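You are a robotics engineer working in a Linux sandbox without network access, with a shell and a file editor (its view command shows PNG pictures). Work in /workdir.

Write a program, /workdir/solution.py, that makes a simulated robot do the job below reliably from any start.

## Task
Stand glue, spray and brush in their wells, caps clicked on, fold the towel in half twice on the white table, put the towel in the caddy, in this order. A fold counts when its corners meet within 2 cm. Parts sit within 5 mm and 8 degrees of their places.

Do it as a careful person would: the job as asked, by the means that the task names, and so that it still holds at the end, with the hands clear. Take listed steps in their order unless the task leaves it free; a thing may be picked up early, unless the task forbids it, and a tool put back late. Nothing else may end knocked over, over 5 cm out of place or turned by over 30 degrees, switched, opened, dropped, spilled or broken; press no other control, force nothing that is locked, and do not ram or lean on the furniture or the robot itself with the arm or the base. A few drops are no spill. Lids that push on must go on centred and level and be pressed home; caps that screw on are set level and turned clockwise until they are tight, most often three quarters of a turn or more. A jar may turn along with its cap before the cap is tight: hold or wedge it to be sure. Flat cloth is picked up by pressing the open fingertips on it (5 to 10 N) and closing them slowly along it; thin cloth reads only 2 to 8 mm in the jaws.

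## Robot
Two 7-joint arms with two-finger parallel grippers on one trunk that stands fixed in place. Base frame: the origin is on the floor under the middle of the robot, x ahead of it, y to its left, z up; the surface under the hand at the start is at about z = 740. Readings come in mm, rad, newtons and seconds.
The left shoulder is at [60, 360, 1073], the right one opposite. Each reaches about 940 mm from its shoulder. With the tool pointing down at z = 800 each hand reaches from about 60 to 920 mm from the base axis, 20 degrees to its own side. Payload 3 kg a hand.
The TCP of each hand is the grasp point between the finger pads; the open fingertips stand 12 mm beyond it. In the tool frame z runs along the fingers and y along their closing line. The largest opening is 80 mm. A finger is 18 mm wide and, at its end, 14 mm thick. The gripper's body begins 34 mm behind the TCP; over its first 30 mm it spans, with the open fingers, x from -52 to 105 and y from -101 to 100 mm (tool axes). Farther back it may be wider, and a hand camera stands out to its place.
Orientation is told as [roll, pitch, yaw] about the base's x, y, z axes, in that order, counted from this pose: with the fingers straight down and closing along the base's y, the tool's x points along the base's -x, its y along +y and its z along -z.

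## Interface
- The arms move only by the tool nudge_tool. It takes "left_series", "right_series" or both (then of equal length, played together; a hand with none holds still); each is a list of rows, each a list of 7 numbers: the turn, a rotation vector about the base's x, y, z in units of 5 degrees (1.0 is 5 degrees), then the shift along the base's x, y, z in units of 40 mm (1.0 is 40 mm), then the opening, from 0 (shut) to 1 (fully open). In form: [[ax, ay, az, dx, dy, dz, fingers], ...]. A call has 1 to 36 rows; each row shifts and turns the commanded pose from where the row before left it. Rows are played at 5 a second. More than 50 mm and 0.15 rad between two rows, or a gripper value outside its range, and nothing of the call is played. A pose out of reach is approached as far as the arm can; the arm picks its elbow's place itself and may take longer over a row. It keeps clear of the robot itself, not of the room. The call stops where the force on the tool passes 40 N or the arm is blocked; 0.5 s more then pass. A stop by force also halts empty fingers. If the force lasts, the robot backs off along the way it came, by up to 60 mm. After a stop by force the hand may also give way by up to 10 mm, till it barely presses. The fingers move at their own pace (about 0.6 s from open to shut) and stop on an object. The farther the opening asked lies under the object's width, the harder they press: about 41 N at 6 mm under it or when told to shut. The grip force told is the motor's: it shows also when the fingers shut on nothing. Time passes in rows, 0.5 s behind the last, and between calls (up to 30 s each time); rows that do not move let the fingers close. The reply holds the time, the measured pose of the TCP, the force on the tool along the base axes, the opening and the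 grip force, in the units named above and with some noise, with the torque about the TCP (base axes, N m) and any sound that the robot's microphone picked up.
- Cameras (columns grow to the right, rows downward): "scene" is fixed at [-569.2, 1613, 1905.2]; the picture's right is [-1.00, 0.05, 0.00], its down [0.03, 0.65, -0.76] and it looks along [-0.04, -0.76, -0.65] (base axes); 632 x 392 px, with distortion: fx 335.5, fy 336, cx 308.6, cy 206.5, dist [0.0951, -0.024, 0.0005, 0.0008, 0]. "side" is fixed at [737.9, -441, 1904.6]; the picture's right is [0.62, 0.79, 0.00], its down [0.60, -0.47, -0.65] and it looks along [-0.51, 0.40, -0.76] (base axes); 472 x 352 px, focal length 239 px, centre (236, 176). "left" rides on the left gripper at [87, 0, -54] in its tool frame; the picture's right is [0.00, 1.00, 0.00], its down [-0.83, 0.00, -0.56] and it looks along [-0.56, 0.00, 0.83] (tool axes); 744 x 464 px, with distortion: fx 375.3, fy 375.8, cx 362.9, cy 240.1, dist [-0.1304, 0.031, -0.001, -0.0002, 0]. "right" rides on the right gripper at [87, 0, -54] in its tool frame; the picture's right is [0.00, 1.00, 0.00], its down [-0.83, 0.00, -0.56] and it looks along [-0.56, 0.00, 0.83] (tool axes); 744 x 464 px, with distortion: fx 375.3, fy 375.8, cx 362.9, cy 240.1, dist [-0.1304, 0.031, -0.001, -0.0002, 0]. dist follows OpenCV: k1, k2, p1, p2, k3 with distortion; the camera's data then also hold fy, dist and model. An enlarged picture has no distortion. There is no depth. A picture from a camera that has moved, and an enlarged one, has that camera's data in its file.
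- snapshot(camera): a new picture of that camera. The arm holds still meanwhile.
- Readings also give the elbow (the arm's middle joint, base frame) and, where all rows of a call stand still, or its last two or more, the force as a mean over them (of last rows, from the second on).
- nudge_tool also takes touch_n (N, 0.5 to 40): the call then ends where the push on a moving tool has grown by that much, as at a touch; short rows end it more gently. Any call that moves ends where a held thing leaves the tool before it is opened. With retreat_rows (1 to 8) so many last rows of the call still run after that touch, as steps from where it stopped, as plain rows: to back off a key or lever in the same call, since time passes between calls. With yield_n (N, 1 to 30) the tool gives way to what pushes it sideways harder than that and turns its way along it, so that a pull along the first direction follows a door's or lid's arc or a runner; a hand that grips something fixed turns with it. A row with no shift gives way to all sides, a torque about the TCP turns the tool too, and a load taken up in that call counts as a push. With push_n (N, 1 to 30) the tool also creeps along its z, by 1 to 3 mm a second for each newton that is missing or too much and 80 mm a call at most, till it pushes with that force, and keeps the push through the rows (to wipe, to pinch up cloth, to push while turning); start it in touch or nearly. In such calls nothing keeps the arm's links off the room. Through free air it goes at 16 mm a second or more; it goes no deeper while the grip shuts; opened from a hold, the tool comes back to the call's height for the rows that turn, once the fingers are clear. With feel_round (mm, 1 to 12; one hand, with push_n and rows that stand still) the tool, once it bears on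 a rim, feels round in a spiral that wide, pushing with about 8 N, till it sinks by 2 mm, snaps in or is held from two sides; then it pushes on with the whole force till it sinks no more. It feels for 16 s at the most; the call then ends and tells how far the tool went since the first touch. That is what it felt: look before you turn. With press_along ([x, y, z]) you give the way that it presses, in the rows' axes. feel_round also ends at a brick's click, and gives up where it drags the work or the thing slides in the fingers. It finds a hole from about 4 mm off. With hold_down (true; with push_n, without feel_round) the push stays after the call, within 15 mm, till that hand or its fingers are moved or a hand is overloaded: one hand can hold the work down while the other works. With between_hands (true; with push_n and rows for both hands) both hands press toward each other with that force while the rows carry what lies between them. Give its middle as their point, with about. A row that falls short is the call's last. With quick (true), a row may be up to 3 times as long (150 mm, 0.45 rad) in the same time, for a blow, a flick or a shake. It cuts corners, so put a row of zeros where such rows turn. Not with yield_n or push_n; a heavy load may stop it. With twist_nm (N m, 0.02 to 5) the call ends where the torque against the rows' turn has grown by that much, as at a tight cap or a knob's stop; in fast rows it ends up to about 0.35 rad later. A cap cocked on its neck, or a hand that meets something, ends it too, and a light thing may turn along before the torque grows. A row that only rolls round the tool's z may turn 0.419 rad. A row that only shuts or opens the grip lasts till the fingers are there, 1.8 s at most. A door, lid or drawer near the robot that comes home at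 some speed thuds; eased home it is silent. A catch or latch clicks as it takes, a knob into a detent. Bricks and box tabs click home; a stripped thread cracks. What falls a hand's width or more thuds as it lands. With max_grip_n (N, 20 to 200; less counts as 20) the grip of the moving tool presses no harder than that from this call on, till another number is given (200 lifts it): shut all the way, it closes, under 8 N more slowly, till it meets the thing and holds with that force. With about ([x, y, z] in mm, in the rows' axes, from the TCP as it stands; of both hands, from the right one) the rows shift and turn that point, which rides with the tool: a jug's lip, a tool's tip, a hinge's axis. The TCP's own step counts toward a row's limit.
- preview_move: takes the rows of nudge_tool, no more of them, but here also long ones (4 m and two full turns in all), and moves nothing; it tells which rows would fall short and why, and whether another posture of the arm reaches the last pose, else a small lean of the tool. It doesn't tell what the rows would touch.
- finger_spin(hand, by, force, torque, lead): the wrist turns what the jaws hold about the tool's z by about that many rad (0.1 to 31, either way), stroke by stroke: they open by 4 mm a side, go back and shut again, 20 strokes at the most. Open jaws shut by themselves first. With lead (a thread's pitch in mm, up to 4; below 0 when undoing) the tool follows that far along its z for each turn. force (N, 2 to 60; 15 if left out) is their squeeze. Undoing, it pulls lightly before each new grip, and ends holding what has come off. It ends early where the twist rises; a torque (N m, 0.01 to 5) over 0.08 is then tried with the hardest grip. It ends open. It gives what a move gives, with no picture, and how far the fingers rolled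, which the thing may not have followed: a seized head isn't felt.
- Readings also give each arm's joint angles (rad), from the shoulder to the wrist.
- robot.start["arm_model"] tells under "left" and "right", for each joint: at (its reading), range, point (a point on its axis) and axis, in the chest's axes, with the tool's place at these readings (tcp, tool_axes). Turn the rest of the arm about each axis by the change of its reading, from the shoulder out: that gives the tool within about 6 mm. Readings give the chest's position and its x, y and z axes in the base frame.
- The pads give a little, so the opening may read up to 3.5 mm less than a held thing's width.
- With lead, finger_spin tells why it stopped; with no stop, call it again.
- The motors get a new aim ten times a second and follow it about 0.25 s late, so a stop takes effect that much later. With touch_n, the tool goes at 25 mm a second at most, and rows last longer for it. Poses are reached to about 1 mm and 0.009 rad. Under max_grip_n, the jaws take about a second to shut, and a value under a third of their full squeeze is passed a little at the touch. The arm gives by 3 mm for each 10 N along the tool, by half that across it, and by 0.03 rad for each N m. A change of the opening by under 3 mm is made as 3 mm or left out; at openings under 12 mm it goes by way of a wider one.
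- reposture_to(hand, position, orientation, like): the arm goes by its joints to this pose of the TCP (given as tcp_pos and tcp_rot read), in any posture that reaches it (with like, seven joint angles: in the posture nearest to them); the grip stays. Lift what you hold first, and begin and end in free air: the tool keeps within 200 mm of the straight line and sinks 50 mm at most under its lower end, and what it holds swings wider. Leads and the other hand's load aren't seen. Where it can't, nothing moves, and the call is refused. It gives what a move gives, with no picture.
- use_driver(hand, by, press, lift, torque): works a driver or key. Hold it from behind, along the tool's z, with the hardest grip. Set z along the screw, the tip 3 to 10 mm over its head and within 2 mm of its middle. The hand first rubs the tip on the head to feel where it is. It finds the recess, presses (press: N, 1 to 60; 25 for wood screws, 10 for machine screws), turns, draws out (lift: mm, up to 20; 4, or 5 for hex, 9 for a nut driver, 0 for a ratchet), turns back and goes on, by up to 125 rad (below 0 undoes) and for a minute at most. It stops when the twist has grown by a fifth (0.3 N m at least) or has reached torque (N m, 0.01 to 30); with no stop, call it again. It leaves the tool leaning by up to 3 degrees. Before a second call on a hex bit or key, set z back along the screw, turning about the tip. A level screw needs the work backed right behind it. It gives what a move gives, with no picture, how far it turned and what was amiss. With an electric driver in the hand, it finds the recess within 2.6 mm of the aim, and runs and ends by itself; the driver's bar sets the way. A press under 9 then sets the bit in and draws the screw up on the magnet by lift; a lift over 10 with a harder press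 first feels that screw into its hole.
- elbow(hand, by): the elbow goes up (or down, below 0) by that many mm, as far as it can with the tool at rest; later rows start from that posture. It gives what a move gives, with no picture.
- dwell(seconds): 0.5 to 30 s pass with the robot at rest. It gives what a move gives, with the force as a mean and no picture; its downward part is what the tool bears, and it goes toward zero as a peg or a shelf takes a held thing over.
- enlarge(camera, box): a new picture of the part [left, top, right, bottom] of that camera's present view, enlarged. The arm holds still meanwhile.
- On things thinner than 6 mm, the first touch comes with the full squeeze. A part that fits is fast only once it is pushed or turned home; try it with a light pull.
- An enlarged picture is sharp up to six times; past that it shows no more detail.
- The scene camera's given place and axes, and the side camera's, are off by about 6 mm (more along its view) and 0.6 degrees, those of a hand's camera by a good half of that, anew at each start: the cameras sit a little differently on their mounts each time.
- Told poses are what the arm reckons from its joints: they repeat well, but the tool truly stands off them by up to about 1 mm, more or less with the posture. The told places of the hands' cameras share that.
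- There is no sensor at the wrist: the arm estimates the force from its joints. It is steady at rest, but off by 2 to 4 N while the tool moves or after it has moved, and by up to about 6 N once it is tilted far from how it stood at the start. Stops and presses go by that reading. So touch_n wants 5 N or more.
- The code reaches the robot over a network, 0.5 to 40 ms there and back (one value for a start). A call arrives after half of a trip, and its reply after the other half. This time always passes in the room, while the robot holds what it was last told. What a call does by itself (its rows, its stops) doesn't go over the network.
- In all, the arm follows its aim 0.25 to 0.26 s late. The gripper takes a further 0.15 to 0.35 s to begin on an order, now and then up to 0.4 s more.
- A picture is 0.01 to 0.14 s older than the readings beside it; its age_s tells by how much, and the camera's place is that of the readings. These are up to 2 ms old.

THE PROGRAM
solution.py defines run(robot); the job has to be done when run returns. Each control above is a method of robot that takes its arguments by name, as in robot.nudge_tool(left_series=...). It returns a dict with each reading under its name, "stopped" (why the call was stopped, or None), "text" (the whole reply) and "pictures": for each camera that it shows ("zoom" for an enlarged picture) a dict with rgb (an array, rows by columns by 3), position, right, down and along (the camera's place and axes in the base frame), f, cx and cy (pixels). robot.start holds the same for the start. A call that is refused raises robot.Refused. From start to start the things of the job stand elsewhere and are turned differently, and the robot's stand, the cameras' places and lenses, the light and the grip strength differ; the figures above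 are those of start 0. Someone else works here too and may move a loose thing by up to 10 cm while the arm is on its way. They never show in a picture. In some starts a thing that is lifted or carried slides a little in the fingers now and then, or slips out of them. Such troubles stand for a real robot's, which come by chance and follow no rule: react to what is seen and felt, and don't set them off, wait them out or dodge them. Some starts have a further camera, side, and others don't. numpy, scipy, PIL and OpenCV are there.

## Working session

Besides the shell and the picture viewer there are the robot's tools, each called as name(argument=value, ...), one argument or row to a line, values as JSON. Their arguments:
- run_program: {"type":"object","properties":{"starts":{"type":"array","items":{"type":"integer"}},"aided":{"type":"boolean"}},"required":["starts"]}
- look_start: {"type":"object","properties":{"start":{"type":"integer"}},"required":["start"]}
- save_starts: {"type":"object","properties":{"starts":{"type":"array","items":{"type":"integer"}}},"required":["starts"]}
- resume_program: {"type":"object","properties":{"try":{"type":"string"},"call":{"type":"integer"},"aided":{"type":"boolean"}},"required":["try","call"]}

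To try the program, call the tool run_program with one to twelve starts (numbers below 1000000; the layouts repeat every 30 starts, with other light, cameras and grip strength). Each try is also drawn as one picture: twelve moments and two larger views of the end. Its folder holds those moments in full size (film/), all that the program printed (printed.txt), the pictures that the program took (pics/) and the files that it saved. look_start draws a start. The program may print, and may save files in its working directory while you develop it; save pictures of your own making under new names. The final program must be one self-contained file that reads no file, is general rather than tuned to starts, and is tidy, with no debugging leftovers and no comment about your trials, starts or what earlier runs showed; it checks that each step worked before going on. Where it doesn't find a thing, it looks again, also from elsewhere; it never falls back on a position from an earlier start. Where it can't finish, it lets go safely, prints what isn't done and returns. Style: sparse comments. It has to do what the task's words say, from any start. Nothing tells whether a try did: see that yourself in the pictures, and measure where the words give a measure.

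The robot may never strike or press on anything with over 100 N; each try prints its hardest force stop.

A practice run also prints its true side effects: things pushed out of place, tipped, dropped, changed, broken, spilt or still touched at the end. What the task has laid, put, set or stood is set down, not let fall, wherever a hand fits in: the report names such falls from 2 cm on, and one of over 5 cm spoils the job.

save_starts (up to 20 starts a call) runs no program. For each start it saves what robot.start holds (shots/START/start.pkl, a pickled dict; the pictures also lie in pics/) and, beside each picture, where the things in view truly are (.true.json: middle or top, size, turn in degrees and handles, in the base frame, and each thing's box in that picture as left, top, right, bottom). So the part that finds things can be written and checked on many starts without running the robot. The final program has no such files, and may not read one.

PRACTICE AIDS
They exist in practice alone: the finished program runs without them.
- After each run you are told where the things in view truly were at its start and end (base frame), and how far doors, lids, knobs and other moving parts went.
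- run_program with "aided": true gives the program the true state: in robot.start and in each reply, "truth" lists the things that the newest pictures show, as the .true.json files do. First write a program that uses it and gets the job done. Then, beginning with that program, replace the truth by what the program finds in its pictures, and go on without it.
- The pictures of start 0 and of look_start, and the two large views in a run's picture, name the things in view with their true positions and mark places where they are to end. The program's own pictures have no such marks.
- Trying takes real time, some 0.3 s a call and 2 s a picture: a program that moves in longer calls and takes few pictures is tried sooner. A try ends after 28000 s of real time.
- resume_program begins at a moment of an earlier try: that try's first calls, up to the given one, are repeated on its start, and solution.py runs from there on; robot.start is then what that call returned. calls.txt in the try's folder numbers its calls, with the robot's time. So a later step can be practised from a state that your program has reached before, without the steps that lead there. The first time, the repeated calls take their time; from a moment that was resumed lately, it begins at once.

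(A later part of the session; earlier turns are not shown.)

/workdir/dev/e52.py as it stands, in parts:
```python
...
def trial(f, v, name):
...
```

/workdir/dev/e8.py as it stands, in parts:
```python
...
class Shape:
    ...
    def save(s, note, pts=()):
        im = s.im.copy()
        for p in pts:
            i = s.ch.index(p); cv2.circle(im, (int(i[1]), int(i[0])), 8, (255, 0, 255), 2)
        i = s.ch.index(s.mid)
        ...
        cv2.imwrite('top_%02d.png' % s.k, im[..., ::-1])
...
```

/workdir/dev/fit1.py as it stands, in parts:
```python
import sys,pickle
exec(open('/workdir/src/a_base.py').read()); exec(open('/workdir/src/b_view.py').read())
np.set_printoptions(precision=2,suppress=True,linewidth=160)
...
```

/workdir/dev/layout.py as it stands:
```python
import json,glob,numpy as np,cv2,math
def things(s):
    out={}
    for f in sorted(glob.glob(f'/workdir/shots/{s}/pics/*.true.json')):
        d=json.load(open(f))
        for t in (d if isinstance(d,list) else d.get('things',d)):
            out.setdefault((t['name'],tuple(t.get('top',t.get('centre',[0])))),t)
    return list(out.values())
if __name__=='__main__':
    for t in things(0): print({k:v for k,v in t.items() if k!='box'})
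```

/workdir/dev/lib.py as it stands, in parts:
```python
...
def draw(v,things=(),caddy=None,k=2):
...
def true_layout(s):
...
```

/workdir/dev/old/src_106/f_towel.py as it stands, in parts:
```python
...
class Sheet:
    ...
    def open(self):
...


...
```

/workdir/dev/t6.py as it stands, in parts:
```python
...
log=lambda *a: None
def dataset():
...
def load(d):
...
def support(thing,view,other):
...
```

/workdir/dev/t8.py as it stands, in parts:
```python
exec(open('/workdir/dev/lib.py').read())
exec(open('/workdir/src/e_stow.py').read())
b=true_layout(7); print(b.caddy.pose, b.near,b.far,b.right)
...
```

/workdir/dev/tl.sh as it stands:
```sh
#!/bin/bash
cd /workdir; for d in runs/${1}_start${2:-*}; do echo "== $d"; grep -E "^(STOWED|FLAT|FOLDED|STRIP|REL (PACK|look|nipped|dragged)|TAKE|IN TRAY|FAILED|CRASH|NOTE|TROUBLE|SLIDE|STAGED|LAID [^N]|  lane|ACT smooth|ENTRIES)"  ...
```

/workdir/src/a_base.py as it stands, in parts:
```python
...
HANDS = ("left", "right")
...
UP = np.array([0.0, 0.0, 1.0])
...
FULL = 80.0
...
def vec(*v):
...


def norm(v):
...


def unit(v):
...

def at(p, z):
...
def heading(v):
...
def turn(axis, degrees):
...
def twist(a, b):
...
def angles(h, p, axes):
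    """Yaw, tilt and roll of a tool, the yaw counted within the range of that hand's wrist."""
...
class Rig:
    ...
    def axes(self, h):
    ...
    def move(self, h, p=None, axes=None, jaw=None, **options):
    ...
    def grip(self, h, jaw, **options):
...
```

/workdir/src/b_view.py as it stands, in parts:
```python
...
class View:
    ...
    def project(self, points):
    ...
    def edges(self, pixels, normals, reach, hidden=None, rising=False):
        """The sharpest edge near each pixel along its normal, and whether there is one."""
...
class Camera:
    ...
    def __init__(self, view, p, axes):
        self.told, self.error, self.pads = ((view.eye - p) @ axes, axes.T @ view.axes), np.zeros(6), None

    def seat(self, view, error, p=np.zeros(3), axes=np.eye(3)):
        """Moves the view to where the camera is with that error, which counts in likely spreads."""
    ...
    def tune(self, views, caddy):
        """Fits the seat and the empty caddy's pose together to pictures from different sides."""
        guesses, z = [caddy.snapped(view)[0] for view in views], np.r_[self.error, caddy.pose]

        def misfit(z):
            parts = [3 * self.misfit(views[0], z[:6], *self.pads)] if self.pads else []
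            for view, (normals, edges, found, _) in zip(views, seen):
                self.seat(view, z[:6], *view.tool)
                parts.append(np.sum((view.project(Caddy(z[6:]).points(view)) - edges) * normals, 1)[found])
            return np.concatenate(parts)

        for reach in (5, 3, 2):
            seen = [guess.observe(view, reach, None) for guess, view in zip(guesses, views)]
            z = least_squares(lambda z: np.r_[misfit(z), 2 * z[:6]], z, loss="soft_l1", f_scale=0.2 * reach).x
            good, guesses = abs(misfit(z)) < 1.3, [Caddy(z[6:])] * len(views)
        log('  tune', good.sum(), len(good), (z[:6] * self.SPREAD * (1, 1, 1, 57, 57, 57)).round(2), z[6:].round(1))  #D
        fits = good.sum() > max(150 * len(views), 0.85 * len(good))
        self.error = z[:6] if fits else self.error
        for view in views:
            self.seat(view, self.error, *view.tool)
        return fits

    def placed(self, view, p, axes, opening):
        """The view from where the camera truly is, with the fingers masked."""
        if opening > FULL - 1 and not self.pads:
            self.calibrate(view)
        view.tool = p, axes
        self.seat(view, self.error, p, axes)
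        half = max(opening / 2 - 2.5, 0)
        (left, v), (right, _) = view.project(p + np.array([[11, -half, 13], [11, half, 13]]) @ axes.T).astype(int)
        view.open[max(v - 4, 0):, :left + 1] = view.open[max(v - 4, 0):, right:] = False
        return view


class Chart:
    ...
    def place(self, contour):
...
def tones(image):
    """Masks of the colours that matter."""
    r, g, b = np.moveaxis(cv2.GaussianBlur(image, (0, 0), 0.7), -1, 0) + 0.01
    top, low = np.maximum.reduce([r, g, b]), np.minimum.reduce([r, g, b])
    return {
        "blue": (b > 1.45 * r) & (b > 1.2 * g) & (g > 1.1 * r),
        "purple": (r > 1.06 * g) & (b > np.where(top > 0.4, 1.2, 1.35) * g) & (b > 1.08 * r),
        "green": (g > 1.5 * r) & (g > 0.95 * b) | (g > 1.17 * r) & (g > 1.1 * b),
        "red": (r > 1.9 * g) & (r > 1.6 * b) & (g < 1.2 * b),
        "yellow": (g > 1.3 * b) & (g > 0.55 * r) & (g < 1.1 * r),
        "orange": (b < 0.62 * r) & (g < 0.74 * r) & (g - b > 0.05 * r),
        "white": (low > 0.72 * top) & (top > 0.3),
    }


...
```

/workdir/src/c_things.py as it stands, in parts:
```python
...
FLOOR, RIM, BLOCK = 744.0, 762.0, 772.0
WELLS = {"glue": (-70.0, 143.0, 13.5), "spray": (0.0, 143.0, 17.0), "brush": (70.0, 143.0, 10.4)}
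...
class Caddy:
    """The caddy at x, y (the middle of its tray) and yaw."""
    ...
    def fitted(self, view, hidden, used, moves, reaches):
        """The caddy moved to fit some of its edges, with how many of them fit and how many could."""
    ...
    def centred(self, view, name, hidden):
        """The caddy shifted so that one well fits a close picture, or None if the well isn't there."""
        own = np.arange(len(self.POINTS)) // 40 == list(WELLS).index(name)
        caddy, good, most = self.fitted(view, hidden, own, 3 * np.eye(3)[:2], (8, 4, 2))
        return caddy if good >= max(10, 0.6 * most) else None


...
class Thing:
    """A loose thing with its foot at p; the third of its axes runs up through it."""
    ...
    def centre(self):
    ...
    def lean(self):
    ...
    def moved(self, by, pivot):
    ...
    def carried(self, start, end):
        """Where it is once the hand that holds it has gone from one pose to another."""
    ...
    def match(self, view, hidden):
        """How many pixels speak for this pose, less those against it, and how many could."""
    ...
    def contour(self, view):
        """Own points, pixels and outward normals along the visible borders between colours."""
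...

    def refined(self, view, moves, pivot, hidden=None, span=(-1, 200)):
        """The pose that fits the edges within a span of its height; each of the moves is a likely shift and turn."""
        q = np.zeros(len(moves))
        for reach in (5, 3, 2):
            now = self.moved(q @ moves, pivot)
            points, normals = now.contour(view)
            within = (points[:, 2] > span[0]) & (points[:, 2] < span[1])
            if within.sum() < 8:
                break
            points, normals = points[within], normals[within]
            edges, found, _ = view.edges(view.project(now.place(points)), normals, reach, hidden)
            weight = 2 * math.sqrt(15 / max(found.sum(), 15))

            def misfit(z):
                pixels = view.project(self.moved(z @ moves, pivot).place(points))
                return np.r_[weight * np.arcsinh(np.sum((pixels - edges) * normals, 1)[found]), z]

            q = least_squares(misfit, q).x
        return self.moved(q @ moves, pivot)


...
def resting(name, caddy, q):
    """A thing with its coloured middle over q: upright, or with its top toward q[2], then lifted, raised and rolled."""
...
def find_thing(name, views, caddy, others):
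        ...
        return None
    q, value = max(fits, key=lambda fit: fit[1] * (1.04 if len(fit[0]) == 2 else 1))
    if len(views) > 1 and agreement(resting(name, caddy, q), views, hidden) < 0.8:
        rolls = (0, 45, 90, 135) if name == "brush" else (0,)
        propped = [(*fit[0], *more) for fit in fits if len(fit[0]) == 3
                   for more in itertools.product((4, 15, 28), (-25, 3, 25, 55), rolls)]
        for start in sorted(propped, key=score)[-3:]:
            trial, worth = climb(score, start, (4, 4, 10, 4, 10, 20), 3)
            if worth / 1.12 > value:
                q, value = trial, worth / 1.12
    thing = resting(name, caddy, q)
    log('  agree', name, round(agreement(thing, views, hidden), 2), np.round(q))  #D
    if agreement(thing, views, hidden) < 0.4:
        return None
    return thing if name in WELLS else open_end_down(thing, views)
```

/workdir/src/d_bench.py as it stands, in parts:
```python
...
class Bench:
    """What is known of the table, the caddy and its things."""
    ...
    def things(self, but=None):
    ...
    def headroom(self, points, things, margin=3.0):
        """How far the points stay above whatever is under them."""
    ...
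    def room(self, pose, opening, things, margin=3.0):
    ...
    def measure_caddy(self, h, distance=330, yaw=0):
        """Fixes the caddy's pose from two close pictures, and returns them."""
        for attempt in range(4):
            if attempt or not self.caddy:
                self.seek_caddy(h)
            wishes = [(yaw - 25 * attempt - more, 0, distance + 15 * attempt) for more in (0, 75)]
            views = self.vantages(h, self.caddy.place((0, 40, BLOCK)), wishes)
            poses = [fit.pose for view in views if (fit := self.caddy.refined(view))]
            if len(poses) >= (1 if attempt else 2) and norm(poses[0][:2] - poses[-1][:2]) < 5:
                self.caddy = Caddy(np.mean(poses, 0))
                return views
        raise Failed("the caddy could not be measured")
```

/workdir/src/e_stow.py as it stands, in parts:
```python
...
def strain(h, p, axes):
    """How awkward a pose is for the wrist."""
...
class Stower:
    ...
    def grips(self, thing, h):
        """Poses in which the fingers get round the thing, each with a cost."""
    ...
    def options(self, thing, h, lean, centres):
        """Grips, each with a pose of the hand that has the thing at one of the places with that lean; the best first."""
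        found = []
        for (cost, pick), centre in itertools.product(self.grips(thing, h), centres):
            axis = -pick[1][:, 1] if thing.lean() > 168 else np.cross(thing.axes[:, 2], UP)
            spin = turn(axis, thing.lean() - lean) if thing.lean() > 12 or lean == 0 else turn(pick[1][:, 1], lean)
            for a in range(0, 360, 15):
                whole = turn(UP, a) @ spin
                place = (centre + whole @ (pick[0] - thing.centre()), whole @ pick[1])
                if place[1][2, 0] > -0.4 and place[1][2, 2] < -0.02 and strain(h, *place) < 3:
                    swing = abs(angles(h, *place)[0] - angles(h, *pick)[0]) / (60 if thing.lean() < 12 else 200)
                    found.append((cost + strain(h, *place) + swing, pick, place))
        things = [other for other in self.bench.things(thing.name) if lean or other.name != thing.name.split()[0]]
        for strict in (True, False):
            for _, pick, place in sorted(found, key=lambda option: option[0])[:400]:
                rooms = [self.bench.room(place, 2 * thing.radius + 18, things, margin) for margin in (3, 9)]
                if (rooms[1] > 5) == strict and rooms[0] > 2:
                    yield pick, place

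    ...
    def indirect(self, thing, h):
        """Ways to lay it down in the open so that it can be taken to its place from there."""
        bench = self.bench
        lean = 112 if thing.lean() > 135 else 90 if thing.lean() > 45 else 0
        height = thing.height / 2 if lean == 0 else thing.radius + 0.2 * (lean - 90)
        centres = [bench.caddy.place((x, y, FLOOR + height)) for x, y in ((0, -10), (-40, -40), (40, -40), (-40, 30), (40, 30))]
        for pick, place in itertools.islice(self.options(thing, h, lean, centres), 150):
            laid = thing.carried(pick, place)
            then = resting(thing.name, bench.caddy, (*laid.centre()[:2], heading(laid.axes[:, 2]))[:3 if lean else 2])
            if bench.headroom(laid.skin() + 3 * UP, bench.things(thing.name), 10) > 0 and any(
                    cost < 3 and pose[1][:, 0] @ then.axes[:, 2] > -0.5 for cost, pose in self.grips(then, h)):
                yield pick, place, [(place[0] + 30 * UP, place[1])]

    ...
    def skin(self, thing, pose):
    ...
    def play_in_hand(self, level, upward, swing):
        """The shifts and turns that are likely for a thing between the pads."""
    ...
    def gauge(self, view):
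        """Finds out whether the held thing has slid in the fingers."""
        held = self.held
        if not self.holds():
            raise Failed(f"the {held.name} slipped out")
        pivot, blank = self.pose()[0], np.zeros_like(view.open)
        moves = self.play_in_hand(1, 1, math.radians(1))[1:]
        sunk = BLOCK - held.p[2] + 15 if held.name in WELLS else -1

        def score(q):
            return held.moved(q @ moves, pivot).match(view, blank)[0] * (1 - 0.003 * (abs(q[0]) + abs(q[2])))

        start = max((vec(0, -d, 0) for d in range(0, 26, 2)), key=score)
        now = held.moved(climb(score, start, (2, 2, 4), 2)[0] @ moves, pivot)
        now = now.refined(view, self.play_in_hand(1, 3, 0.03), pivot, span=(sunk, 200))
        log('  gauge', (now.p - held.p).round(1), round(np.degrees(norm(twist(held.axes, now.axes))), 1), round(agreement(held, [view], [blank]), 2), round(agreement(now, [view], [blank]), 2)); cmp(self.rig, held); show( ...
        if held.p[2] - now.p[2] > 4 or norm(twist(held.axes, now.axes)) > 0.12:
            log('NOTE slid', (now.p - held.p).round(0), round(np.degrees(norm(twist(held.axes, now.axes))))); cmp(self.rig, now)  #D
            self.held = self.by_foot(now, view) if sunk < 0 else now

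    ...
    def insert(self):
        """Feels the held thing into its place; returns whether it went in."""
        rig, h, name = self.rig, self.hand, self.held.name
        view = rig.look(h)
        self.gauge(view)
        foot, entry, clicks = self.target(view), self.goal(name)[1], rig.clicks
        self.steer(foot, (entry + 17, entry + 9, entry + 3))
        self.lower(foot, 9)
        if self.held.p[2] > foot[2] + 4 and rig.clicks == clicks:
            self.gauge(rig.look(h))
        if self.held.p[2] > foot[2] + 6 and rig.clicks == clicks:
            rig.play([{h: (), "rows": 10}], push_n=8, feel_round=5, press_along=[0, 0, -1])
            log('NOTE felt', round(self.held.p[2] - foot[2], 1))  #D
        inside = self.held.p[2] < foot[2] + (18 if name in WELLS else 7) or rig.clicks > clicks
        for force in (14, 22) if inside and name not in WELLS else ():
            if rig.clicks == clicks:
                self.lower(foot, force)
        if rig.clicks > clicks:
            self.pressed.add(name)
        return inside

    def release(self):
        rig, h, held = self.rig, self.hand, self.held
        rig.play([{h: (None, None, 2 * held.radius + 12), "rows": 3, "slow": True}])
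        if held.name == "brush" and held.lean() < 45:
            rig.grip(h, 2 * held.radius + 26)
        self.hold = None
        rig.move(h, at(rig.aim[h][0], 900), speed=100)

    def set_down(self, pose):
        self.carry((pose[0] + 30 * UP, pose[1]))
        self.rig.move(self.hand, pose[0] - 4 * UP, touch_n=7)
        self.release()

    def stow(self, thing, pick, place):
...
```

```bash
cd /workdir; python3 - <<'E'
import re
def sub(f,a,b,n=1):
    s=open(f).read(); assert s.count(a)>=1,(f,a); open(f,'w').write(s.replace(a,b,n))
f='src/b_view.py'
sub(f,'''        self.told, self.error, self.pads = ((view.eye - p) @ axes, axes.T @ view.axes), np.zeros(6), None
''','''        self.told = (view.eye - p) @ axes, axes.T @ view.axes
        self.error, self.pads, self.tuned = np.zeros(6), None, False
''')
sub(f,'''        fits = good.sum() > max(150 * len(views), 0.85 * len(good))
        self.error = z[:6] if fits else self.error
        for view in views:
            self.seat(view, self.error, *view.tool)
        return fits
''','''        if good.sum() > max(150 * len(views), 0.8 * len(good)):
            self.error, self.tuned = z[:6], True
        for view in views:
            self.seat(view, self.error, *view.tool)
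''')
sub(f,'if opening > FULL - 1 and not self.pads:','if opening > FULL - 1 and not (self.pads or self.tuned):')
sub(f,'''        "yellow":''','''        "pink": (r > 1.15 * g) & (g < 1.15 * b),
        "yellow":''')
f='src/c_things.py'
sub(f,'''        caddy, good, most = self.fitted(view, hidden, own, 3 * np.eye(3)[:2], (8, 4, 2))
        return caddy if good >= max(10, 0.6 * most) else None
''','''        for x, y in sorted(itertools.product((0, -4, 4), repeat=2), key=norm):
            caddy, good, most = Caddy(self.pose + (x, y, 0)).fitted(view, hidden, own, 3 * np.eye(3)[:2], (8, 4, 2))
            if good >= max(10, 0.6 * most):
                return caddy
        return None
''')
sub(f,'''    def refined(self, view, moves, pivot''','''    def support(self, view, rival):
        """The share of its outline that shows as an edge, where a rival pose differs from it."""
        points, normals = self.contour(view)
        pixels = view.project(self.place(points))
        differs = abs(np.sum((view.project(rival.place(points)) - pixels) * normals, 1)) > 2.5
        if differs.sum() < 4:
            return 1.0
        _, found, seen = view.edges(pixels[differs], normals[differs], 1.5)
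        return found[seen].mean() if seen.any() else 1.0

    def refined(self, view, moves, pivot''')
sub(f,'''            if worth / 1.12 > value:
''','''            if worth / 1.12 > value and abs(trial[4]) < 70 and trial[3] > -2:
''')
f='src/d_bench.py'
sub(f,'''            poses = [fit.pose for view in views if (fit := self.caddy.refined(view))]
            if len(poses) >= (1 if attempt else 2) and norm(poses[0][:2] - poses[-1][:2]) < 5:
''','''            if len(views) > 1 and not (self.done or self.rig.cameras[h].tuned):
                self.rig.cameras[h].tune(views, self.caddy)
            poses = [fit.pose for view in views if (fit := self.caddy.refined(view))]
            if len(poses) >= (1 if attempt else 2) and norm(poses[0][:2] - poses[-1][:2]) < 5 + 3 * attempt:
''')
f='src/e_stow.py'
sub(f,'''        centres = [bench.caddy.place((x, y, FLOOR + height)) for x, y in ((0, -10), (-40, -40), (40, -40), (-40, 30), (40, 30))]
''','''        centres = [bench.caddy.place((x, y, FLOOR + height + 7 * (lean > 90)))
                   for x, y in ((0, -10), (-40, -40), (40, -40), (-40, 30), (40, 30))]
''')
sub(f,'''        pivot, blank = self.pose()[0], np.zeros_like(view.open)
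        moves''','''        (pivot, axes), blank = self.pose(), np.zeros_like(view.open)
        view.tones["red"] |= view.tones["pink"]
        moves''')
sub(f,'''(2, 2, 4), 2)[0] @ moves, pivot)
        now = now.refined(view, self.play_in_hand(1, 3, 0.03), pivot, span=(sunk, 200))''','''(2, 2, 4), 3)[0] @ moves, pivot)
        now = now.refined(view, self.play_in_hand(1, 3, 0.03), pivot, span=(sunk, 85))''')
sub(f,'''        if held.p[2] - now.p[2] > 4 or norm(twist(held.axes, now.axes)) > 0.12:
''','''        moved = (now.p - held.p) @ axes[:, 2] > 2.5 or held.p[2] - now.p[2] > 4 or norm(twist(held.axes, now.axes)) > 0.12
        if moved: log('  support', round(held.support(view, now), 2))  #D
        if moved and held.support(view, now) < 0.6:
''')
sub(f,"(18 if name in WELLS else 7)","(10 if name in WELLS else 7)")
sub(f,'''        if held.name == "brush" and held.lean() < 45:
            rig.grip(h, 2 * held.radius + 26)
        self.hold = None
''','''        self.hold = None
        if held.name == "brush" and held.lean() < 45:
            (p, axes), wide = rig.aim[h], 2 * held.radius + 34
            back = p - 24 * at(axes[:, 2], 0)
            rig.grip(h, wide)
            if self.bench.room((back, axes), wide, self.bench.things(held.name)) > 2:
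                rig.move(h, back, speed=60)
''')
E
cat > dev/t9.py <<'E'
__name__='x'; exec(open('/workdir/dev/t6.py').read())
cmp=show=lambda *a: None
class R:
    def pose(s,h): return s.p
    def width(s,h): return s.w
for d in dataset():
    a,view,t0,held,mv=load(d); b=Bench(R()); s=Stower(b); b.rig.p=view.tcp; b.rig.w=2*held.radius; s.held=held
    out=[]; log=lambda *a: out.append(a); s.gauge(view); log=lambda *a: None
    if len(out)>1 or norm(d['err'])>3: print(d['run'][14:],d['name'],'err',d['err'],'->',(s.held.centre()-held.centre()).round(0),[o[1] for o in out if 'supp' in o[0]])
E
python3 dev/t9.py; python3 dev/t8.py | head -7 | cut -c1-80
```

```text
085_start11 brush err [ 2.  -2.3  0.2] -> [0. 0. 0.] []
085_start11 glue cap err [ 0.3 -0.3  7.2] -> [-1.  1. -7.] [np.float64(0.0)]
085_start8 brush err [-0.3 -0.1 -1.5] -> [-0. -3. -5.] [np.float64(0.12)]
086_start3 brush err [-0.9  0.4  0.1] -> [ 1. -3. -5.] [np.float64(0.19)]
086_start3 glue cap err [-0.2 -0.7 -0.9] -> [ 2. -2. -3.] [np.float64(0.22)]
086_start3 spray cap err [-0.3 -0.3 -0.5] -> [0. 0. 0.] [np.float64(1.0)]
086_start3 spray cap err [-0.2 -0.7  0.4] -> [0. 0. 0.] [np.float64(1.0)]
088_start16 brush err [-0.4 -0.3 -0.3] -> [-0. -2. -4.] [np.float64(0.22)]
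088_start21 brush err [ 0.6  0.3 -1.2] -> [-1. -4. -6.] [np.float64(0.24)]
088_start22 brush err [ 0.2 -1.8  1.9] -> [ 1.  1. -4.] [np.float64(0.23)]
088_start3 spray err [-0.3  0.1  0. ] -> [0. 0. 0.] [np.float64(0.68)]
088_start3 spray cap err [0.7 0.3 0.2] -> [ 3. -1. -4.] [np.float64(0.08)]
088_start3 brush err [-1.4  0.7 -3.9] -> [0. 0. 0.] []
088_start7 brush err [-0.8  0.   0.5] -> [-2. -6. -4.] [np.float64(0.24)]
088_start7 glue cap err [ 1.  -1.  16.7] -> [ -1.   0. -16.] [np.float64(0.1)]
107_start30 brush err [ 1.1  0.3 -0.6] -> [ 1. -3. -6.] [np.float64(0.09)]
107_start32 glue err [-0.3  0.  -6.8] -> [0. 0. 0.] []
107_start32 glue err [ 0.  -0.  -7.4] -> [0. 0. 0.] []
107_start33 brush err [ 0.1  0.3 -0.6] -> [ 0. -3. -7.] [np.float64(0.2)]
107_start34 brush err [ 1.6 -1.4  1.1] -> [ 0. -0. -4.] [np.float64(0.24)]
107_start35 brush err [ 0.4  0.1 -4.1] -> [0. 0. 0.] []
107_start35 brush err [0.7 3.  3.8] -> [0. 0. 0.] []
107_start36 brush err [ 0.2 -0.3  0.6] -> [ 0.  0. -6.] [np.float64(0.19)]
107_start38 brush err [-0.  -4.4  1.2] -> [-0.  1. -4.] [np.float64(0.09)]
107_start38 spray cap err [-0.5  0.2  6.2] -> [ 0.  0. -7.] [np.float64(0.17)]
107_start41 brush err [ 2.3 -5.6  0.7] -> [-0.  1. -0.] [np.float64(0.19)]
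107_start41 brush err [ 0.8 -6.1  2.5] -> [-0.  0. -1.] [np.float64(0.14)]
[470. 284. 165.] 248.0 826.0 -521.0
[-11.28   7.33 757.4 ] 180.0
left 39 [(np.float64(1.7), [-137.0, -15.0, -0.0], np.float64(765.0)), (np.float6
0
0
right 33 [(np.float64(1.8), [-28.0, -15.0, -0.0], np.float64(765.0)), (np.float6
0
```

```bash
cd /workdir; cat > dev/t9.py <<'E'
__name__='x'; exec(open('/workdir/dev/t6.py').read())
cmp=show=lambda *a: None
class R:
    def pose(s,h): return s.p
    def width(s,h): return s.w
tiles=[]
for d in dataset():
    if d['name']!='brush': continue
    a,view,t0,held,mv=load(d); b=Bench(R()); s=Stower(b); b.rig.p=view.tcp; b.rig.w=2*held.radius
    p,Rr=a.tcp; z0=min((751.6,747.6),key=lambda z:abs(z+2.6-p[2])); t0.p[2]+=z0-t0.centre()[2]
    best=max((t0.moved(np.r_[k*t0.axes[:,2],0,0,0],p) for k in range(-6,7)),key=lambda t:t.match(a,np.zeros_like(a.open))[0])
    t0=best.refined(a,mv(Rr,3,.03,.008),p); t0=t0.refined(a,np.c_[t0.axes[:,:2].T,np.zeros((2,3))],t0.p,span=(-1,12))
    held=t0.carried(a.tcp,view.tcp); s.held=held
    out=[]; log=lambda *a: out.append(a); s.gauge(view); log=lambda *a: None
    fw=unit(at(view.tcp[1][:,2],0)); f=lambda t,u:[round(float((t.p-u.p)@fw),1),round(float((t.centre()-u.centre())@fw),1),round(float(t.p[2]-u.p[2]),1)]
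    print(d['run'][14:],'true centre,z',round(float(-d['err']@fw),1),-d['err'][2],'->',f(s.held,held),out[0][1:3],[o[1] for o in out if 'supp' in o[0]], d['line'][8:])
    tiles.append(draw(view,[s.held],k=1)[240:464,270:460])
while len(tiles)%9: tiles.append(0*tiles[0])
Image.fromarray(np.vstack([np.hstack(tiles[k:k+9]) for k in range(0,len(tiles),9)])).save('/workdir/view/a.png')
E
python3 dev/t9.py | sed 's/array//g; s/np.float64//g'
```

```text
085_start11 true centre,z 2.7 -0.2 -> [3.1, 2.2, 0.6] (([-0.9,  2.9,  0.6]), (1.0)) [(0.2)] [-1.2  3.   0.3] 0.5 0.29 0.38
085_start14 true centre,z -0.0 -0.0 -> [0.0, 0.0, 0.0] (([0., 0., 0.]), (0.0)) [] [-1.1 -1.9  1.3] 1.7 0.45 0.49
085_start2 true centre,z -1.7 -1.0 -> [0.0, 0.0, 0.0] (([0. , 0.2, 2.1]), (1.0)) [] [0.4 2.  2.1] 2.0 0.45 0.49
085_start8 true centre,z 0.1 1.5 -> [0.0, 0.0, 0.0] (([-0. ,  0.3,  0.1]), (0.2)) [] [-0.6  0.2  0.1] 0.2 0.38 0.36
086_start3 true centre,z -0.7 -0.1 -> [0.0, 0.0, 0.0] (([ 1. , -2.2, -2.4]), (2.2)) [] [-1.7  5.6  3.7] 4.8 0.2 0.3
088_start10 true centre,z 0.3 2.5 -> [0.0, 0.0, 0.0] (([0., 0., 0.]), (0.0)) [] [-0.  -1.9  0.4] 0.7 0.39 0.38
088_start16 true centre,z 0.3 0.3 -> [0.0, 0.0, 0.0] (([-0. ,  0.5,  0.2]), (0.3)) [] [-0.2  0.3  1. ] 0.6 0.41 0.42
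088_start17 true centre,z 0.3 0.3 -> [0.0, 0.0, 0.0] (([0., 0., 0.]), (0.0)) [] [ 0.   0.3 -0.6] 0.1 0.4 0.4
088_start21 true centre,z -0.4 1.2 -> [0.0, 0.0, 0.0] (([ 0. ,  0.3, -0.3]), (0.4)) [] [0.1 0.1 0.8] 0.4 0.39 0.39
088_start22 true centre,z -1.6 -1.9 -> [0.0, 0.0, 0.0] (([ 1.6,  4.8, -1.9]), (3.6)) [] [-0.8 -1.8  1.3] 1.7 0.52 0.55
088_start25 true centre,z -0.4 -0.3 -> [0.0, 0.0, 0.0] (([0., 0., 0.]), (0.0)) [] [0.6 1.4 1.7] 1.6 0.43 0.47
088_start3 true centre,z 0.8 -1.7 -> [0.0, 0.0, 0.0] (([ 1.2,  1.3, -3.3]), (2.2)) [] [-5.8 -5.4  1.3] 4.5 0.44 0.57
088_start3 true centre,z -0.6 0.4 -> [0.0, 0.0, 0.0] (([-0.4, -0.3, -1. ]), (0.0)) [] [-2.9 -3.4  3.5] 3.9 0.39 0.46
088_start3 true centre,z -0.4 3.9 -> [0.0, 0.0, 0.0] (([-0. , -0.2,  0.6]), (0.1)) [] [-3.1 -5.3  7. ] 4.7 0.33 0.52
088_start7 true centre,z 0.2 -0.5 -> [0.0, 0.0, 0.0] (([-0.8, -3.4, -0.9]), (2.2)) [] [2.5 6.2 3. ] 5.7 0.39 0.51
107_start30 true centre,z -0.2 0.6 -> [0.0, 0.0, 0.0] (([0. , 0.1, 0.5]), (0.1)) [] [-1.3  4.6  3.1] 3.9 0.36 0.42
107_start31 true centre,z -1.1 -1.0 -> [0.0, 0.0, 0.0] (([-0.9, -0.7,  0.6]), (0.8)) [] [ 0.2 -0.   1.1] 0.9 0.42 0.45
107_start33 true centre,z -0.3 0.6 -> [0.0, 0.0, 0.0] (([0., 0., 0.]), (0.0)) [] [-0.2  0.3  0.4] 0.3 0.37 0.38
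107_start34 true centre,z 2.1 -1.1 -> [3.5, 1.8, 0.8] (([-2.8,  2.1,  0.8]), (1.9)) [(0.45)] [-5.9  5.1  2.4] 4.9 0.44 0.58
107_start35 true centre,z 0.2 4.1 -> [0.0, 0.0, 0.0] (([-0.2,  0. ,  0.5]), (0.0)) [] [-1.2 -2.4  3.7] 1.4 0.42 0.55
107_start35 true centre,z 2.9 -3.8 -> [5.7, 4.1, -1.4] (([-2.8, -5. , -1.4]), (1.8)) [(0.03)] [ -8.2 -14.3   0.5] 8.7 0.43 0.67
107_start36 true centre,z -0.0 -0.6 -> [0.0, 0.0, 0.0] (([ 0.8,  0.7, -0.7]), (1.0)) [] [-4.7 -4.6  2.6] 5.0 0.44 0.52
107_start37 true centre,z 1.0 -1.2 -> [0.0, 0.0, 0.0] (([-0.6, -2.1, -1.9]), (1.4)) [] [1.1 3.1 1.3] 2.9 0.39 0.46
107_start38 true centre,z 4.4 -1.2 -> [8.0, 4.6, -0.2] (([ 0.6,  8. , -0.2]), (3.7)) [(0.15)] [0.3 7.6 1.3] 4.1 0.31 0.43
107_start39 true centre,z -0.2 0.1 -> [0.0, 0.0, 0.0] (([ 1.3,  3.6, -0.3]), (2.5)) [] [-0.  -0.1  0.5] 0.3 0.51 0.51
107_start40 true centre,z 0.1 -0.8 -> [0.0, 0.0, 0.0] (([-0.3, -3.7, -1.1]), (2.5)) [] [0.  0.2 0.3] 0.9 0.39 0.43
107_start41 true centre,z 6.0 -0.7 -> [8.4, 4.6, 2.3] (([-2. ,  8.2,  2.3]), (4.2)) [(0.19)] [-3.1 10.6  1.8] 5.5 0.32 0.52
107_start41 true centre,z 6.1 -2.5 -> [4.0, 4.0, -1.5] (([-0.9,  3.9, -1.5]), (0.0)) [(0.3)] [-2.8 13.2  3.1] 7.3 0.33 0.55
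```

```bash
cd /workdir; cat > dev/t8.py <<'E'
exec(open('/workdir/dev/lib.py').read())
exec(open('/workdir/src/e_stow.py').read())
b=true_layout(7); 
b.done={'glue','spray','brush'}
cap=Thing('glue cap',vec(479,274,FLOOR+26.8),turn((1,0,0),180)); b.loose={'glue cap':cap}
s=Stower(b)
for h in HANDS:
    height=cap.radius+0.2*22+7
    centres=[b.caddy.place((x,y,FLOOR+height)) for x,y in ((0,-10),(-40,-40),(40,-40),(-40,30),(40,30))]
    o=list(itertools.islice(s.options(cap,h,112,centres),150)); print(len(o))
    for pick,place in o[:150:15]:
        laid=cap.carried(pick,place); then=resting(cap.name,b.caddy,(*laid.centre()[:2],heading(laid.axes[:,2])))
        print(angles(h,*pick).round(),angles(h,*place).round(),round(b.headroom(laid.skin()+3*UP,b.things(cap.name),10),1),round(heading(laid.axes[:,2])),[(round(c,1),round(pose[1][:,0]@then.axes[:,2],1)) for c,pose in s.grips(then,h)][:6])
E
python3 dev/t8.py| sed 's/array//g; s/np.float64//g'
```

```text
0
0
```

```bash
cd /workdir; cat >> dev/t8.py <<'E'
h='left'; c,pick=list(s.grips(cap,h))[6]
axis=-pick[1][:,1]; print(angles(h,*pick))
spin=turn(axis,cap.lean()-112); centre=centres[0]
for a in range(0,360,45):
    whole=turn(UP,a)@spin; place=(centre+whole@(pick[0]-cap.centre()),whole@pick[1])
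    print(a,angles(h,*place).round(),place[0].round(),round(place[1][2,0],2),round(strain(h,*place),1),[round(b.room(place,2*cap.radius+18,b.things('glue cap'),m),1) for m in (3,9)], round(cap.carried(pick,place).lean()))
E
python3 dev/t8.py| sed 's/array//g; s/np.float64//g'
```

```text
0
0
[-106.6  -15.     0. ]
0 [-107.  -83.    0.] [475. 300. 771.] -0.99 1.3 [-85.2, -86.8] 112
45 [-62. -83.  -0.] [469. 300. 771.] -0.99 0.6 [-72.1, -85.2] 112
90 [-17. -83.  -0.] [466. 296. 771.] -0.99 0.2 [-72.1, -85.2] 112
135 [ 28. -83.  -0.] [466. 290. 771.] -0.99 1.0 [-109.4, -109.4] 112
180 [ 73. -83.   0.] [471. 287. 771.] -0.99 1.7 [-109.4, -109.4] 112
225 [118. -83.  -0.] [476. 287. 771.] -0.99 2.5 [-89.9, -90.6] 112
270 [-197.  -83.   -0.] [479. 292. 771.] -0.99 2.8 [-72.1, -85.2] 112
315 [-152.  -83.    0.] [479. 297. 771.] -0.99 2.1 [-72.1, -72.1] 112
```

```bash
cd /workdir; python3 - <<'E'
def sub(f,a,b,n=1):
    s=open(f).read(); assert s.count(a)>=1,(f,a); open(f,'w').write(s.replace(a,b,n))
f='src/e_stow.py'
sub(f,'''            axis = -pick[1][:, 1] if thing.lean() > 168 else np.cross(thing.axes[:, 2], UP)
            spin = turn(axis, thing.lean() - lean) if thing.lean() > 12 or lean == 0 else turn(pick[1][:, 1], lean)
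''','''            spin = turn(pick[1][:, 1] if thing.lean() > 168 else np.cross(thing.axes[:, 2], UP), thing.lean() - lean)
''')
E
cat >> dev/t8.py <<'E'
for h in HANDS: print([(angles(h,*a).round().tolist(),angles(h,*b_).round().tolist()) for a,b_,_ in itertools.islice(s.indirect(cap,h),3)])
E
python3 dev/t8.py| sed 's/array//g; s/np.float64//g' | cut -c1-220
```

```text
127
[-32. -15.   0.] [-62.  53.   0.] 10.3 118 [((0.6), (1.0)), ((3.6), (1.0)), ((2.7), (1.0)), ((5.7), (1.0)), ((4.5), (1.0)), ((7.5), (1.0))]
[-32. -15.   0.] [58. 53.  0.] 10.3 -122 [((3.4), (-1.0)), ((6.4), (-1.0)), ((3.4), (-1.0)), ((6.4), (-1.0))]
[-17. -15.   0.] [43. 53. -0.] 10.3 -137 [((3.7), (-1.0)), ((6.7), (-1.0))]
[-62. -15.   0.] [58. 53. -0.] 10.3 -122 [((3.4), (-1.0)), ((6.4), (-1.0)), ((3.4), (-1.0)), ((6.4), (-1.0))]
[ 43. -15.  -0.] [58. 53.  0.] 10.3 -122 [((3.4), (-1.0)), ((6.4), (-1.0)), ((3.4), (-1.0)), ((6.4), (-1.0))]
[ 13. -15.   0.] [43. 53. -0.] 10.3 -137 [((3.2), (1.0)), ((4.2), (1.0)), ((3.3), (1.0)), ((6.3), (1.0)), ((5.1), (1.0)), ((8.1), (1.0))]
[ 28. -15.   0.] [43. 53. -0.] 10.3 -137 [((3.2), (1.0)), ((4.2), (1.0)), ((3.3), (1.0)), ((6.3), (1.0)), ((5.1), (1.0)), ((8.1), (1.0))]
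[-107.  -15.    0.] [-92.  53.   0.] 10.3 88 [((1.1), (1.0)), ((4.1), (1.0)), ((3.2), (1.0)), ((6.2), (1.0)), ((5.0), (1.0)), ((8.0), (1.0))]
[ 13. -15.   0.] [-47.  53.  -0.] 10.3 133 [((0.4), (1.0)), ((3.4), (1.0)), ((2.5), (1.0)), ((5.5), (1.0)), ((4.3), (1.0)), ((7.3), (1.0))]
150
[122. -15.   0.] [122.  53.   0.] 10.3 -58 []
[122. -15.   0.] [17. 53.  0.] 10.3 -163 []
[ 32. -15.   0.] [-13.  53.  -0.] 10.3 167 [((1.5), (1.0)), ((4.5), (1.0)), ((3.6), (1.0)), ((6.6), (1.0)), ((5.4), (1.0)), ((8.4), (1.0))]
[122. -15.   0.] [107.  53.   0.] 10.3 -73 [((13.7), (1.0))]
[122. -15.   0.] [107.  53.   0.] 10.3 -73 []
[ 47. -15.   0.] [152.  53.   0.] 10.3 -28 [((1.2), (1.0)), ((3.3), (1.0)), ((6.3), (1.0)), ((5.1), (1.0)), ((8.1), (1.0)), ((9.3), (1.0))]
[122. -15.   0.] [92. 53.  0.] 10.3 -88 [((13.4), (1.0))]
[122. -15.   0.] [-28.  53.   0.] 10.3 152 []
[152. -15.   0.] [107.  53.   0.] 10.3 -73 []
[ 17. -15.   0.] [152.  53.   0.] 10.3 -28 [((1.2), (1.0)), ((3.3), (1.0)), ((6.3), (1.0)), ((5.1), (1.0)), ((8.1), (1.0)), ((9.3), (1.0))]
[-106.6  -15.     0. ]
0 [-107.  -83.    0.] [475. 300. 771.] -0.99 1.3 [-85.2, -86.8] 112
45 [-62. -83.  -0.] [469. 300. 771.] -0.99 0.6 [-72.1, -85.2] 112
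90 [-17. -83.  -0.] [466. 296. 771.] -0.99 0.2 [-72.1, -85.2] 112
135 [ 28. -83.  -0.] [466. 290. 771.] -0.99 1.0 [-109.4, -109.4] 112
180 [ 73. -83.   0.] [471. 287. 771.] -0.99 1.7 [-109.4, -109.4] 112
225 [118. -83.  -0.] [476. 287. 771.] -0.99 2.5 [-89.9, -90.6] 112
270 [-197.  -83.   -0.] [479. 292. 771.] -0.99 2.8 [-72.1, -85.2] 112
315 [-152.  -83.    0.] [479. 297. 771.] -0.99 2.1 [-72.1, -72.1] 112
[([-32.0, -15.0, 0.0], [-62.0, 53.0, 0.0]), ([-47.0, -15.0, 0.0], [-62.0, 53.0, 0.0]), ([-17.0, -15.0, 0.0], [-62.0, 53.0, 0.0])]
[([47.0, -15.0, 0.0], [-13.0, 53.0, 0.0]), ([47.0, -15.0, 0.0], [-13.0, 53.0, 0.0]), ([122.0, -15.0, 0.0], [122.0, 53.0, 0.0])]
```

```bash
cd /workdir; W=170 bash dev/tl.sh 107 '3[468]'; W=170 bash dev/tl.sh 107 41
```

```text
== runs/107_start34
NOTE felt 0.2
STOWED at call 183 208.8
FLAT at call 310 474.8
  lane -280 [[-90.0, 0.0, -25.0], [90.0, 0.0, 45.0]] beyond 35
STRIP top-bottom [[12, -15, 22], [-1, -2, 4]]
FOLDED 1 at call 329 True True [158. 320.] 0.502 [7. 4. 5. 2.]
TAKE up [[9, 15, 3], [10, 13, 1], [5, 22, 23], [5, 22, 1]] [2.6, 4.2] [0, -1]
TAKE up [[7, 16, 4], [10, 13, 1], [5, 21, 23], [4, 21, 1]] [2.3, 4.2] [-1, 0]
TAKE up [[5, 17, 3], [7, 18, 1], [1, 24, 23], [-1, 27, 1]] [4.2, 4.2] [0, 0]
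  lane -223 [[-82.0, -17.0, -26.0], [76.0, -13.0, 47.0]] beyond 35
REL PACKET spread 6 / 10 [[2, 2, 6], [2, -2, 1], [-3, 2, 9], [-2, -4, 8]] [30.2, 29.9]
FOLDED 2 at call 369 True True [160. 162.] 0.255 [4. 3. 5. 3.]
REL look spread 6 / 10 [[2, 2, 6], [2, -2, 1], [-3, 2, 9], [-2, -4, 8]] [79.8, 80.1]
ENTRIES [(486, [215.0, 45.0], 1, 0), (679, [250.0, -55.0], 1, 0), (1814, [208.0, -218.0], 1, 0), (2340, [-215.0, 45.0], -1, 0)]
SLIDE left 23 23 [-30.   0.   0.] [-204.    0.    0.]
REL look spread 6 / 12 [[-2, -2, 8], [-2, 2, 1], [3, -2, 11], [2, 2, 9]] [79.8, 80.1]
STAGED at call 397
REL nipped spread 6 / 12 [[-2, -2, 8], [-2, 1, 1], [2, -1, 12], [2, 3, 10]] [4.7, 80.1]
REL dragged spread 10 / 17 [[-2, 2, 14], [-3, 2, 5], [6, -2, 19], [2, -3, 16]] [4.4, 80.1]
REL look spread 6 / 14 [[-2, 2, 12], [-2, 2, 5], [4, -2, 18], [2, -3, 13]] [80.1, 80.1]
SLIDE right 2 2 [60.  0.  0.] [65.  0.  0.]
REL look spread 30 / 30 [[-2, 7, 9], [-2, 8, 5], [6, -21, 8], [2, -7, 5]] [80.1, 80.1]
IN TRAY [164. 165.] 0.26 [17. 14.  6.  5.] 667.0
== runs/107_start36
STOWED at call 176 176.8
NOTE lost
ACT smooth
ACT smooth
FLAT at call 322 463.7
  lane -190 [[-90.0, 0.0, -25.0], [90.0, 0.0, 45.0]] beyond 35
STRIP top-bottom [[1, -9, 9], [3, -8, 2]]
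FOLDED 1 at call 341 True True [160. 323.] 0.502 [9. 9. 2. 6.]
TAKE up [[6, 22, 3], [6, 20, 1], [1, 27, 12], [4, 22, 4]] [4.0, 4.0] [0, -1]
  lane -193 [[-82.0, -17.0, -26.0], [76.0, -13.0, 47.0]] beyond 35
REL PACKET spread 29 / 29 [[-1, -1, 1], [21, 9, 3], [1, 1, 6], [-2, -8, 3]] [29.5, 29.9]
FOLDED 2 at call 367 True True [162. 165.] 0.258 [8. 9. 5. 6.]
REL look spread 29 / 29 [[-1, -1, 1], [21, 9, 3], [1, 1, 6], [-2, -8, 3]] [79.9, 79.6]
ENTRIES [(191, [-250.0, -55.0], -1, 0), (379, [-208.0, -218.0], -1, 12), (2546, [250.0, -55.0], 1, 0), (2915, [215.0, 45.0], 1, 0)]
SLIDE right 23 23 [0. 0. 0.] [129.   0.   0.]
REL look spread 29 / 29 [[1, -3, 1], [-20, 8, 3], [-1, -1, 6], [8, 1, 3]] [79.9, 79.6]
STAGED at call 393
REL nipped spread 29 / 29 [[2, -4, 1], [-20, 7, 3], [-2, 0, 8], [8, 0, 3]] [4.0, 79.6]
REL dragged spread 30 / 30 [[2, -4, 5], [-19, -12, 8], [-2, 4, 12], [5, 6, 7]] [4.0, 79.6]
REL look spread 30 / 30 [[2, -3, 5], [-18, -12, 8], [-2, 3, 11], [6, 6, 7]] [79.6, 79.6]
IN TRAY [167. 176.] 0.264 [15. 15. 11. 16.] 594.3
FAILED its folds have shifted
== runs/107_start38
NOTE felt 27.5
NOTE slid [ 1. 15.  4.] 10
NOTE felt 3.3
NOTE felt 0.6
NOTE slid [-0.  0. -7.] 2
STOWED at call 271 281.9
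NOTE lost
FLAT at call 476 704.3
  lane -268 [[-90.0, 0.0, -25.0], [90.0, 0.0, 45.0]] beyond 35
STRIP top-bottom [[1, 4, 4], [17, 11, 14]]
FOLDED 1 at call 495 True True [160. 319.] 0.5 [5. 2. 5. 5.]
TAKE up [[-2, 37, 9], [5, 19, 1], [6, 22, 4], [5, 22, 1]] [3.4, 3.8] [-2, 2]
  lane -183 [[-82.0, -17.0, -26.0], [76.0, -13.0, 47.0]] beyond 35
REL PACKET spread 33 / 34 [[4, 2, 1], [-4, -2, 3], [-4, 2, 5], [28, -8, 14]] [30.4, 29.8]
FOLDED 2 at call 521 True True [160. 166.] 0.26 [6. 8. 6. 3.]
REL look spread 33 / 34 [[4, 2, 1], [-4, -2, 3], [-4, 2, 5], [28, -8, 14]] [80.0, 80.0]
ENTRIES []
FAILED the towel could not be brought into the tray
== runs/107_start41
TROUBLE the left hand was stopped on its way: stopped in row 8 (left hand): the held thing left the tool; the commanded pose is now the measured one
NOTE felt 28.7
NOTE felt 28.5
NOTE slid [-4. 13.  2.] 7
NOTE felt 29.6
NOTE slid [-3. 13.  3.] 7
NOTE felt 4.5
STOWED at call 275 344.0
ACT smooth
FLAT at call 437 679.2
  lane -129 [[-90.0, 0.0, -25.0], [90.0, 0.0, 45.0]] beyond 35
STRIP top-bottom [[10, -8, 21], [2, -6, 1]]
FOLDED 1 at call 456 True True [160. 320.] 0.503 [7. 9. 6. 3.]
TAKE up [[8, 18, 2], [8, 16, 1], [-2, 41, 21], [6, 24, 1]] [3.8, 3.8] [-1, -1]
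  lane -133 [[-82.0, -17.0, -26.0], [76.0, -13.0, 47.0]] beyond 35
REL PACKET spread 23 / 24 [[0, 4, 3], [20, 4, 1], [-2, -4, 4], [0, -6, 3]] [29.4, 29.4]
FOLDED 2 at call 482 True True [165. 165.] 0.26 [6. 5. 8. 6.]
FAILED the right hand was stopped on its way: stopped in row 10 (right hand): the arm was blocked; the commanded pose is now the measured one
```

```bash
cd /workdir; cat dev/mont.py; for s in 30 31 33 34 36 37 38 39 40 41; do echo $s $(ls runs/107_start$s/top_*.jpg | wc -l) $(grep -E "^ACT" runs/107_start$s/log.txt | cut -c5- | tr '\n' ' '); done; python3 dev/mont.py a 5 330 runs/107_start37/top_*.jpg
```

```text
import sys, glob
from PIL import Image, ImageDraw
def mont(files, out, cols=2, w=None, crop=None):
    ims=[Image.open(f).convert('RGB') for f in files]
    if crop: ims=[i.crop(crop) for i in ims]
    w=w or max(i.width for i in ims)
    ims=[i.resize((w,round(i.height*w/i.width)),Image.LANCZOS) for i in ims]
    h=max(i.height for i in ims); rows=(len(ims)+cols-1)//cols
    W=Image.new('RGB',(w*cols,h*rows))
    for k,(i,f) in enumerate(zip(ims,files)):
        ImageDraw.Draw(i).text((3,2),f.split('/')[-1][:-4],fill=(255,255,0))
        W.paste(i,(w*(k%cols),h*(k//cols)))
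    W.save(out)
if __name__=='__main__':
    mont(sys.argv[4:], '/workdir/view/'+sys.argv[1]+'.png', int(sys.argv[2]), int(sys.argv[3]) or None)
30 10 two two two fold1 fold2
31 10 two two two fold1 fold2
33 11 one two two fold1 fold2
34 14 two two one two two two two fold1 fold2
36 15 two one one two two two smooth two smooth fold1 fold2
37 15 two two two two two two two two two two two two two two
38 15 two one two one two one two two two two two fold1 fold2
39 6 two two smooth two fold1 fold2
40 9 two two fold1 fold2
41 12 two two two two two two two two smooth fold1 fold2
```

View /workdir/view/a.png

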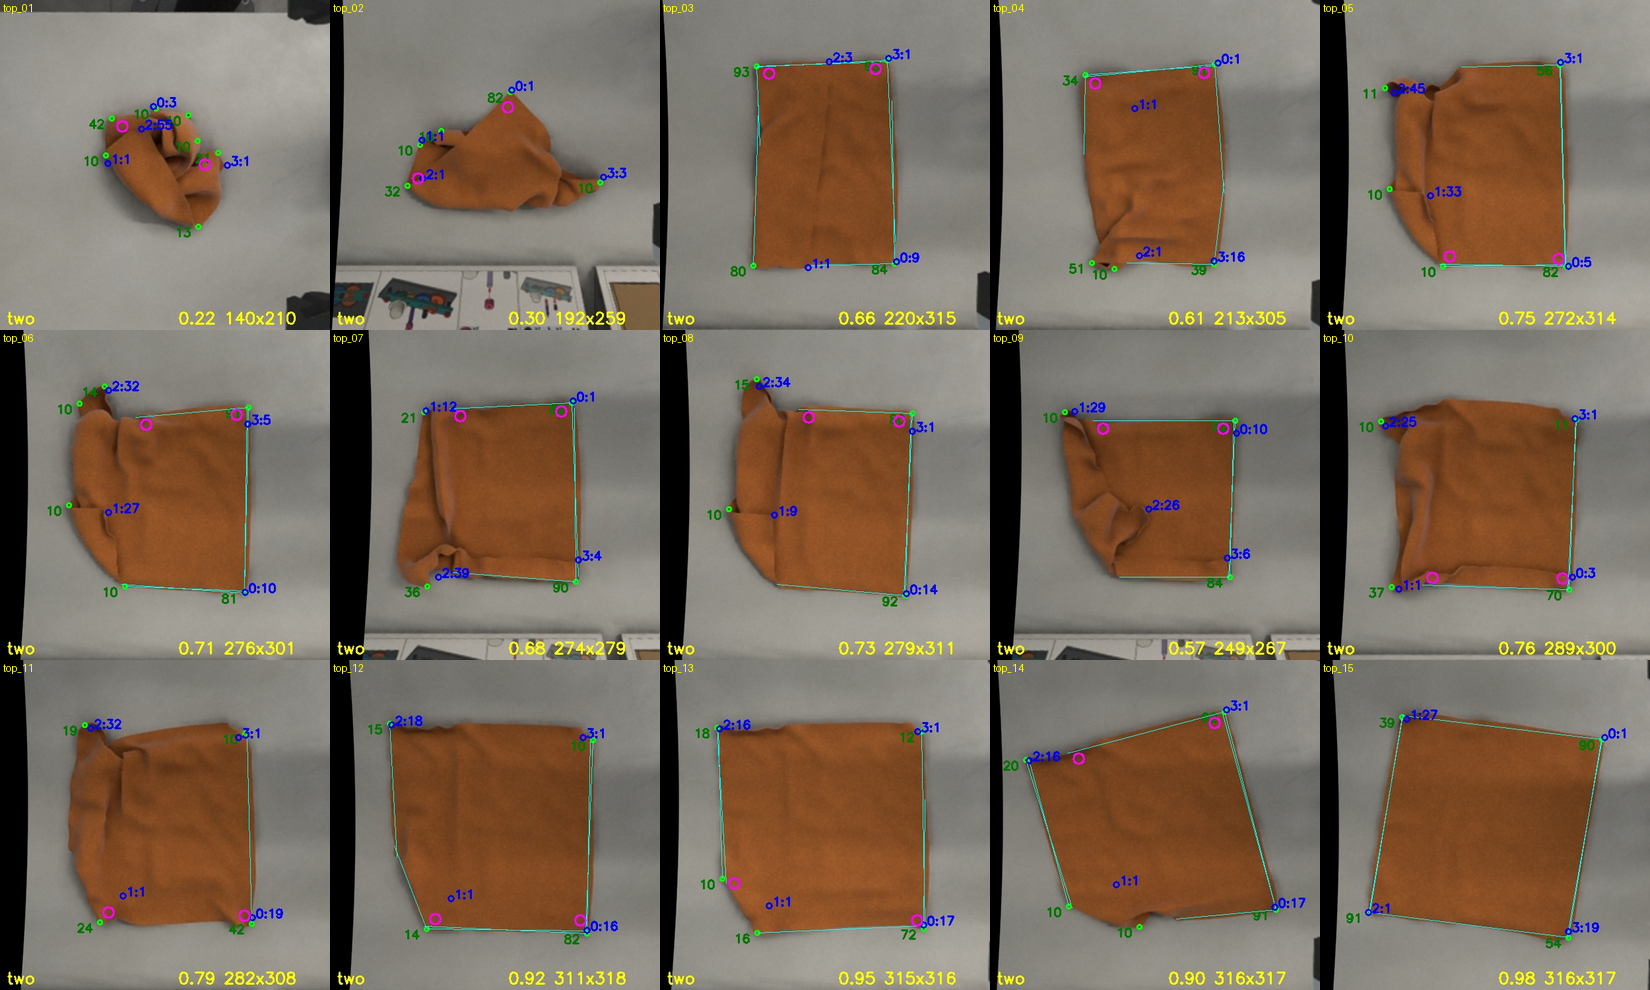

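```bash
cd /workdir; python3 dev/mont.py a 6 280 $(ls runs/107_start38/top_*.jpg | head -14) $(ls runs/107_start41/top_*.jpg | head -10); python3 dev/mont.py b 6 280 $(ls runs/107_start34/top_*.jpg | head -10) $(ls runs/107_start36/top_*.jpg | head -12)
```

```text
(no output)
```

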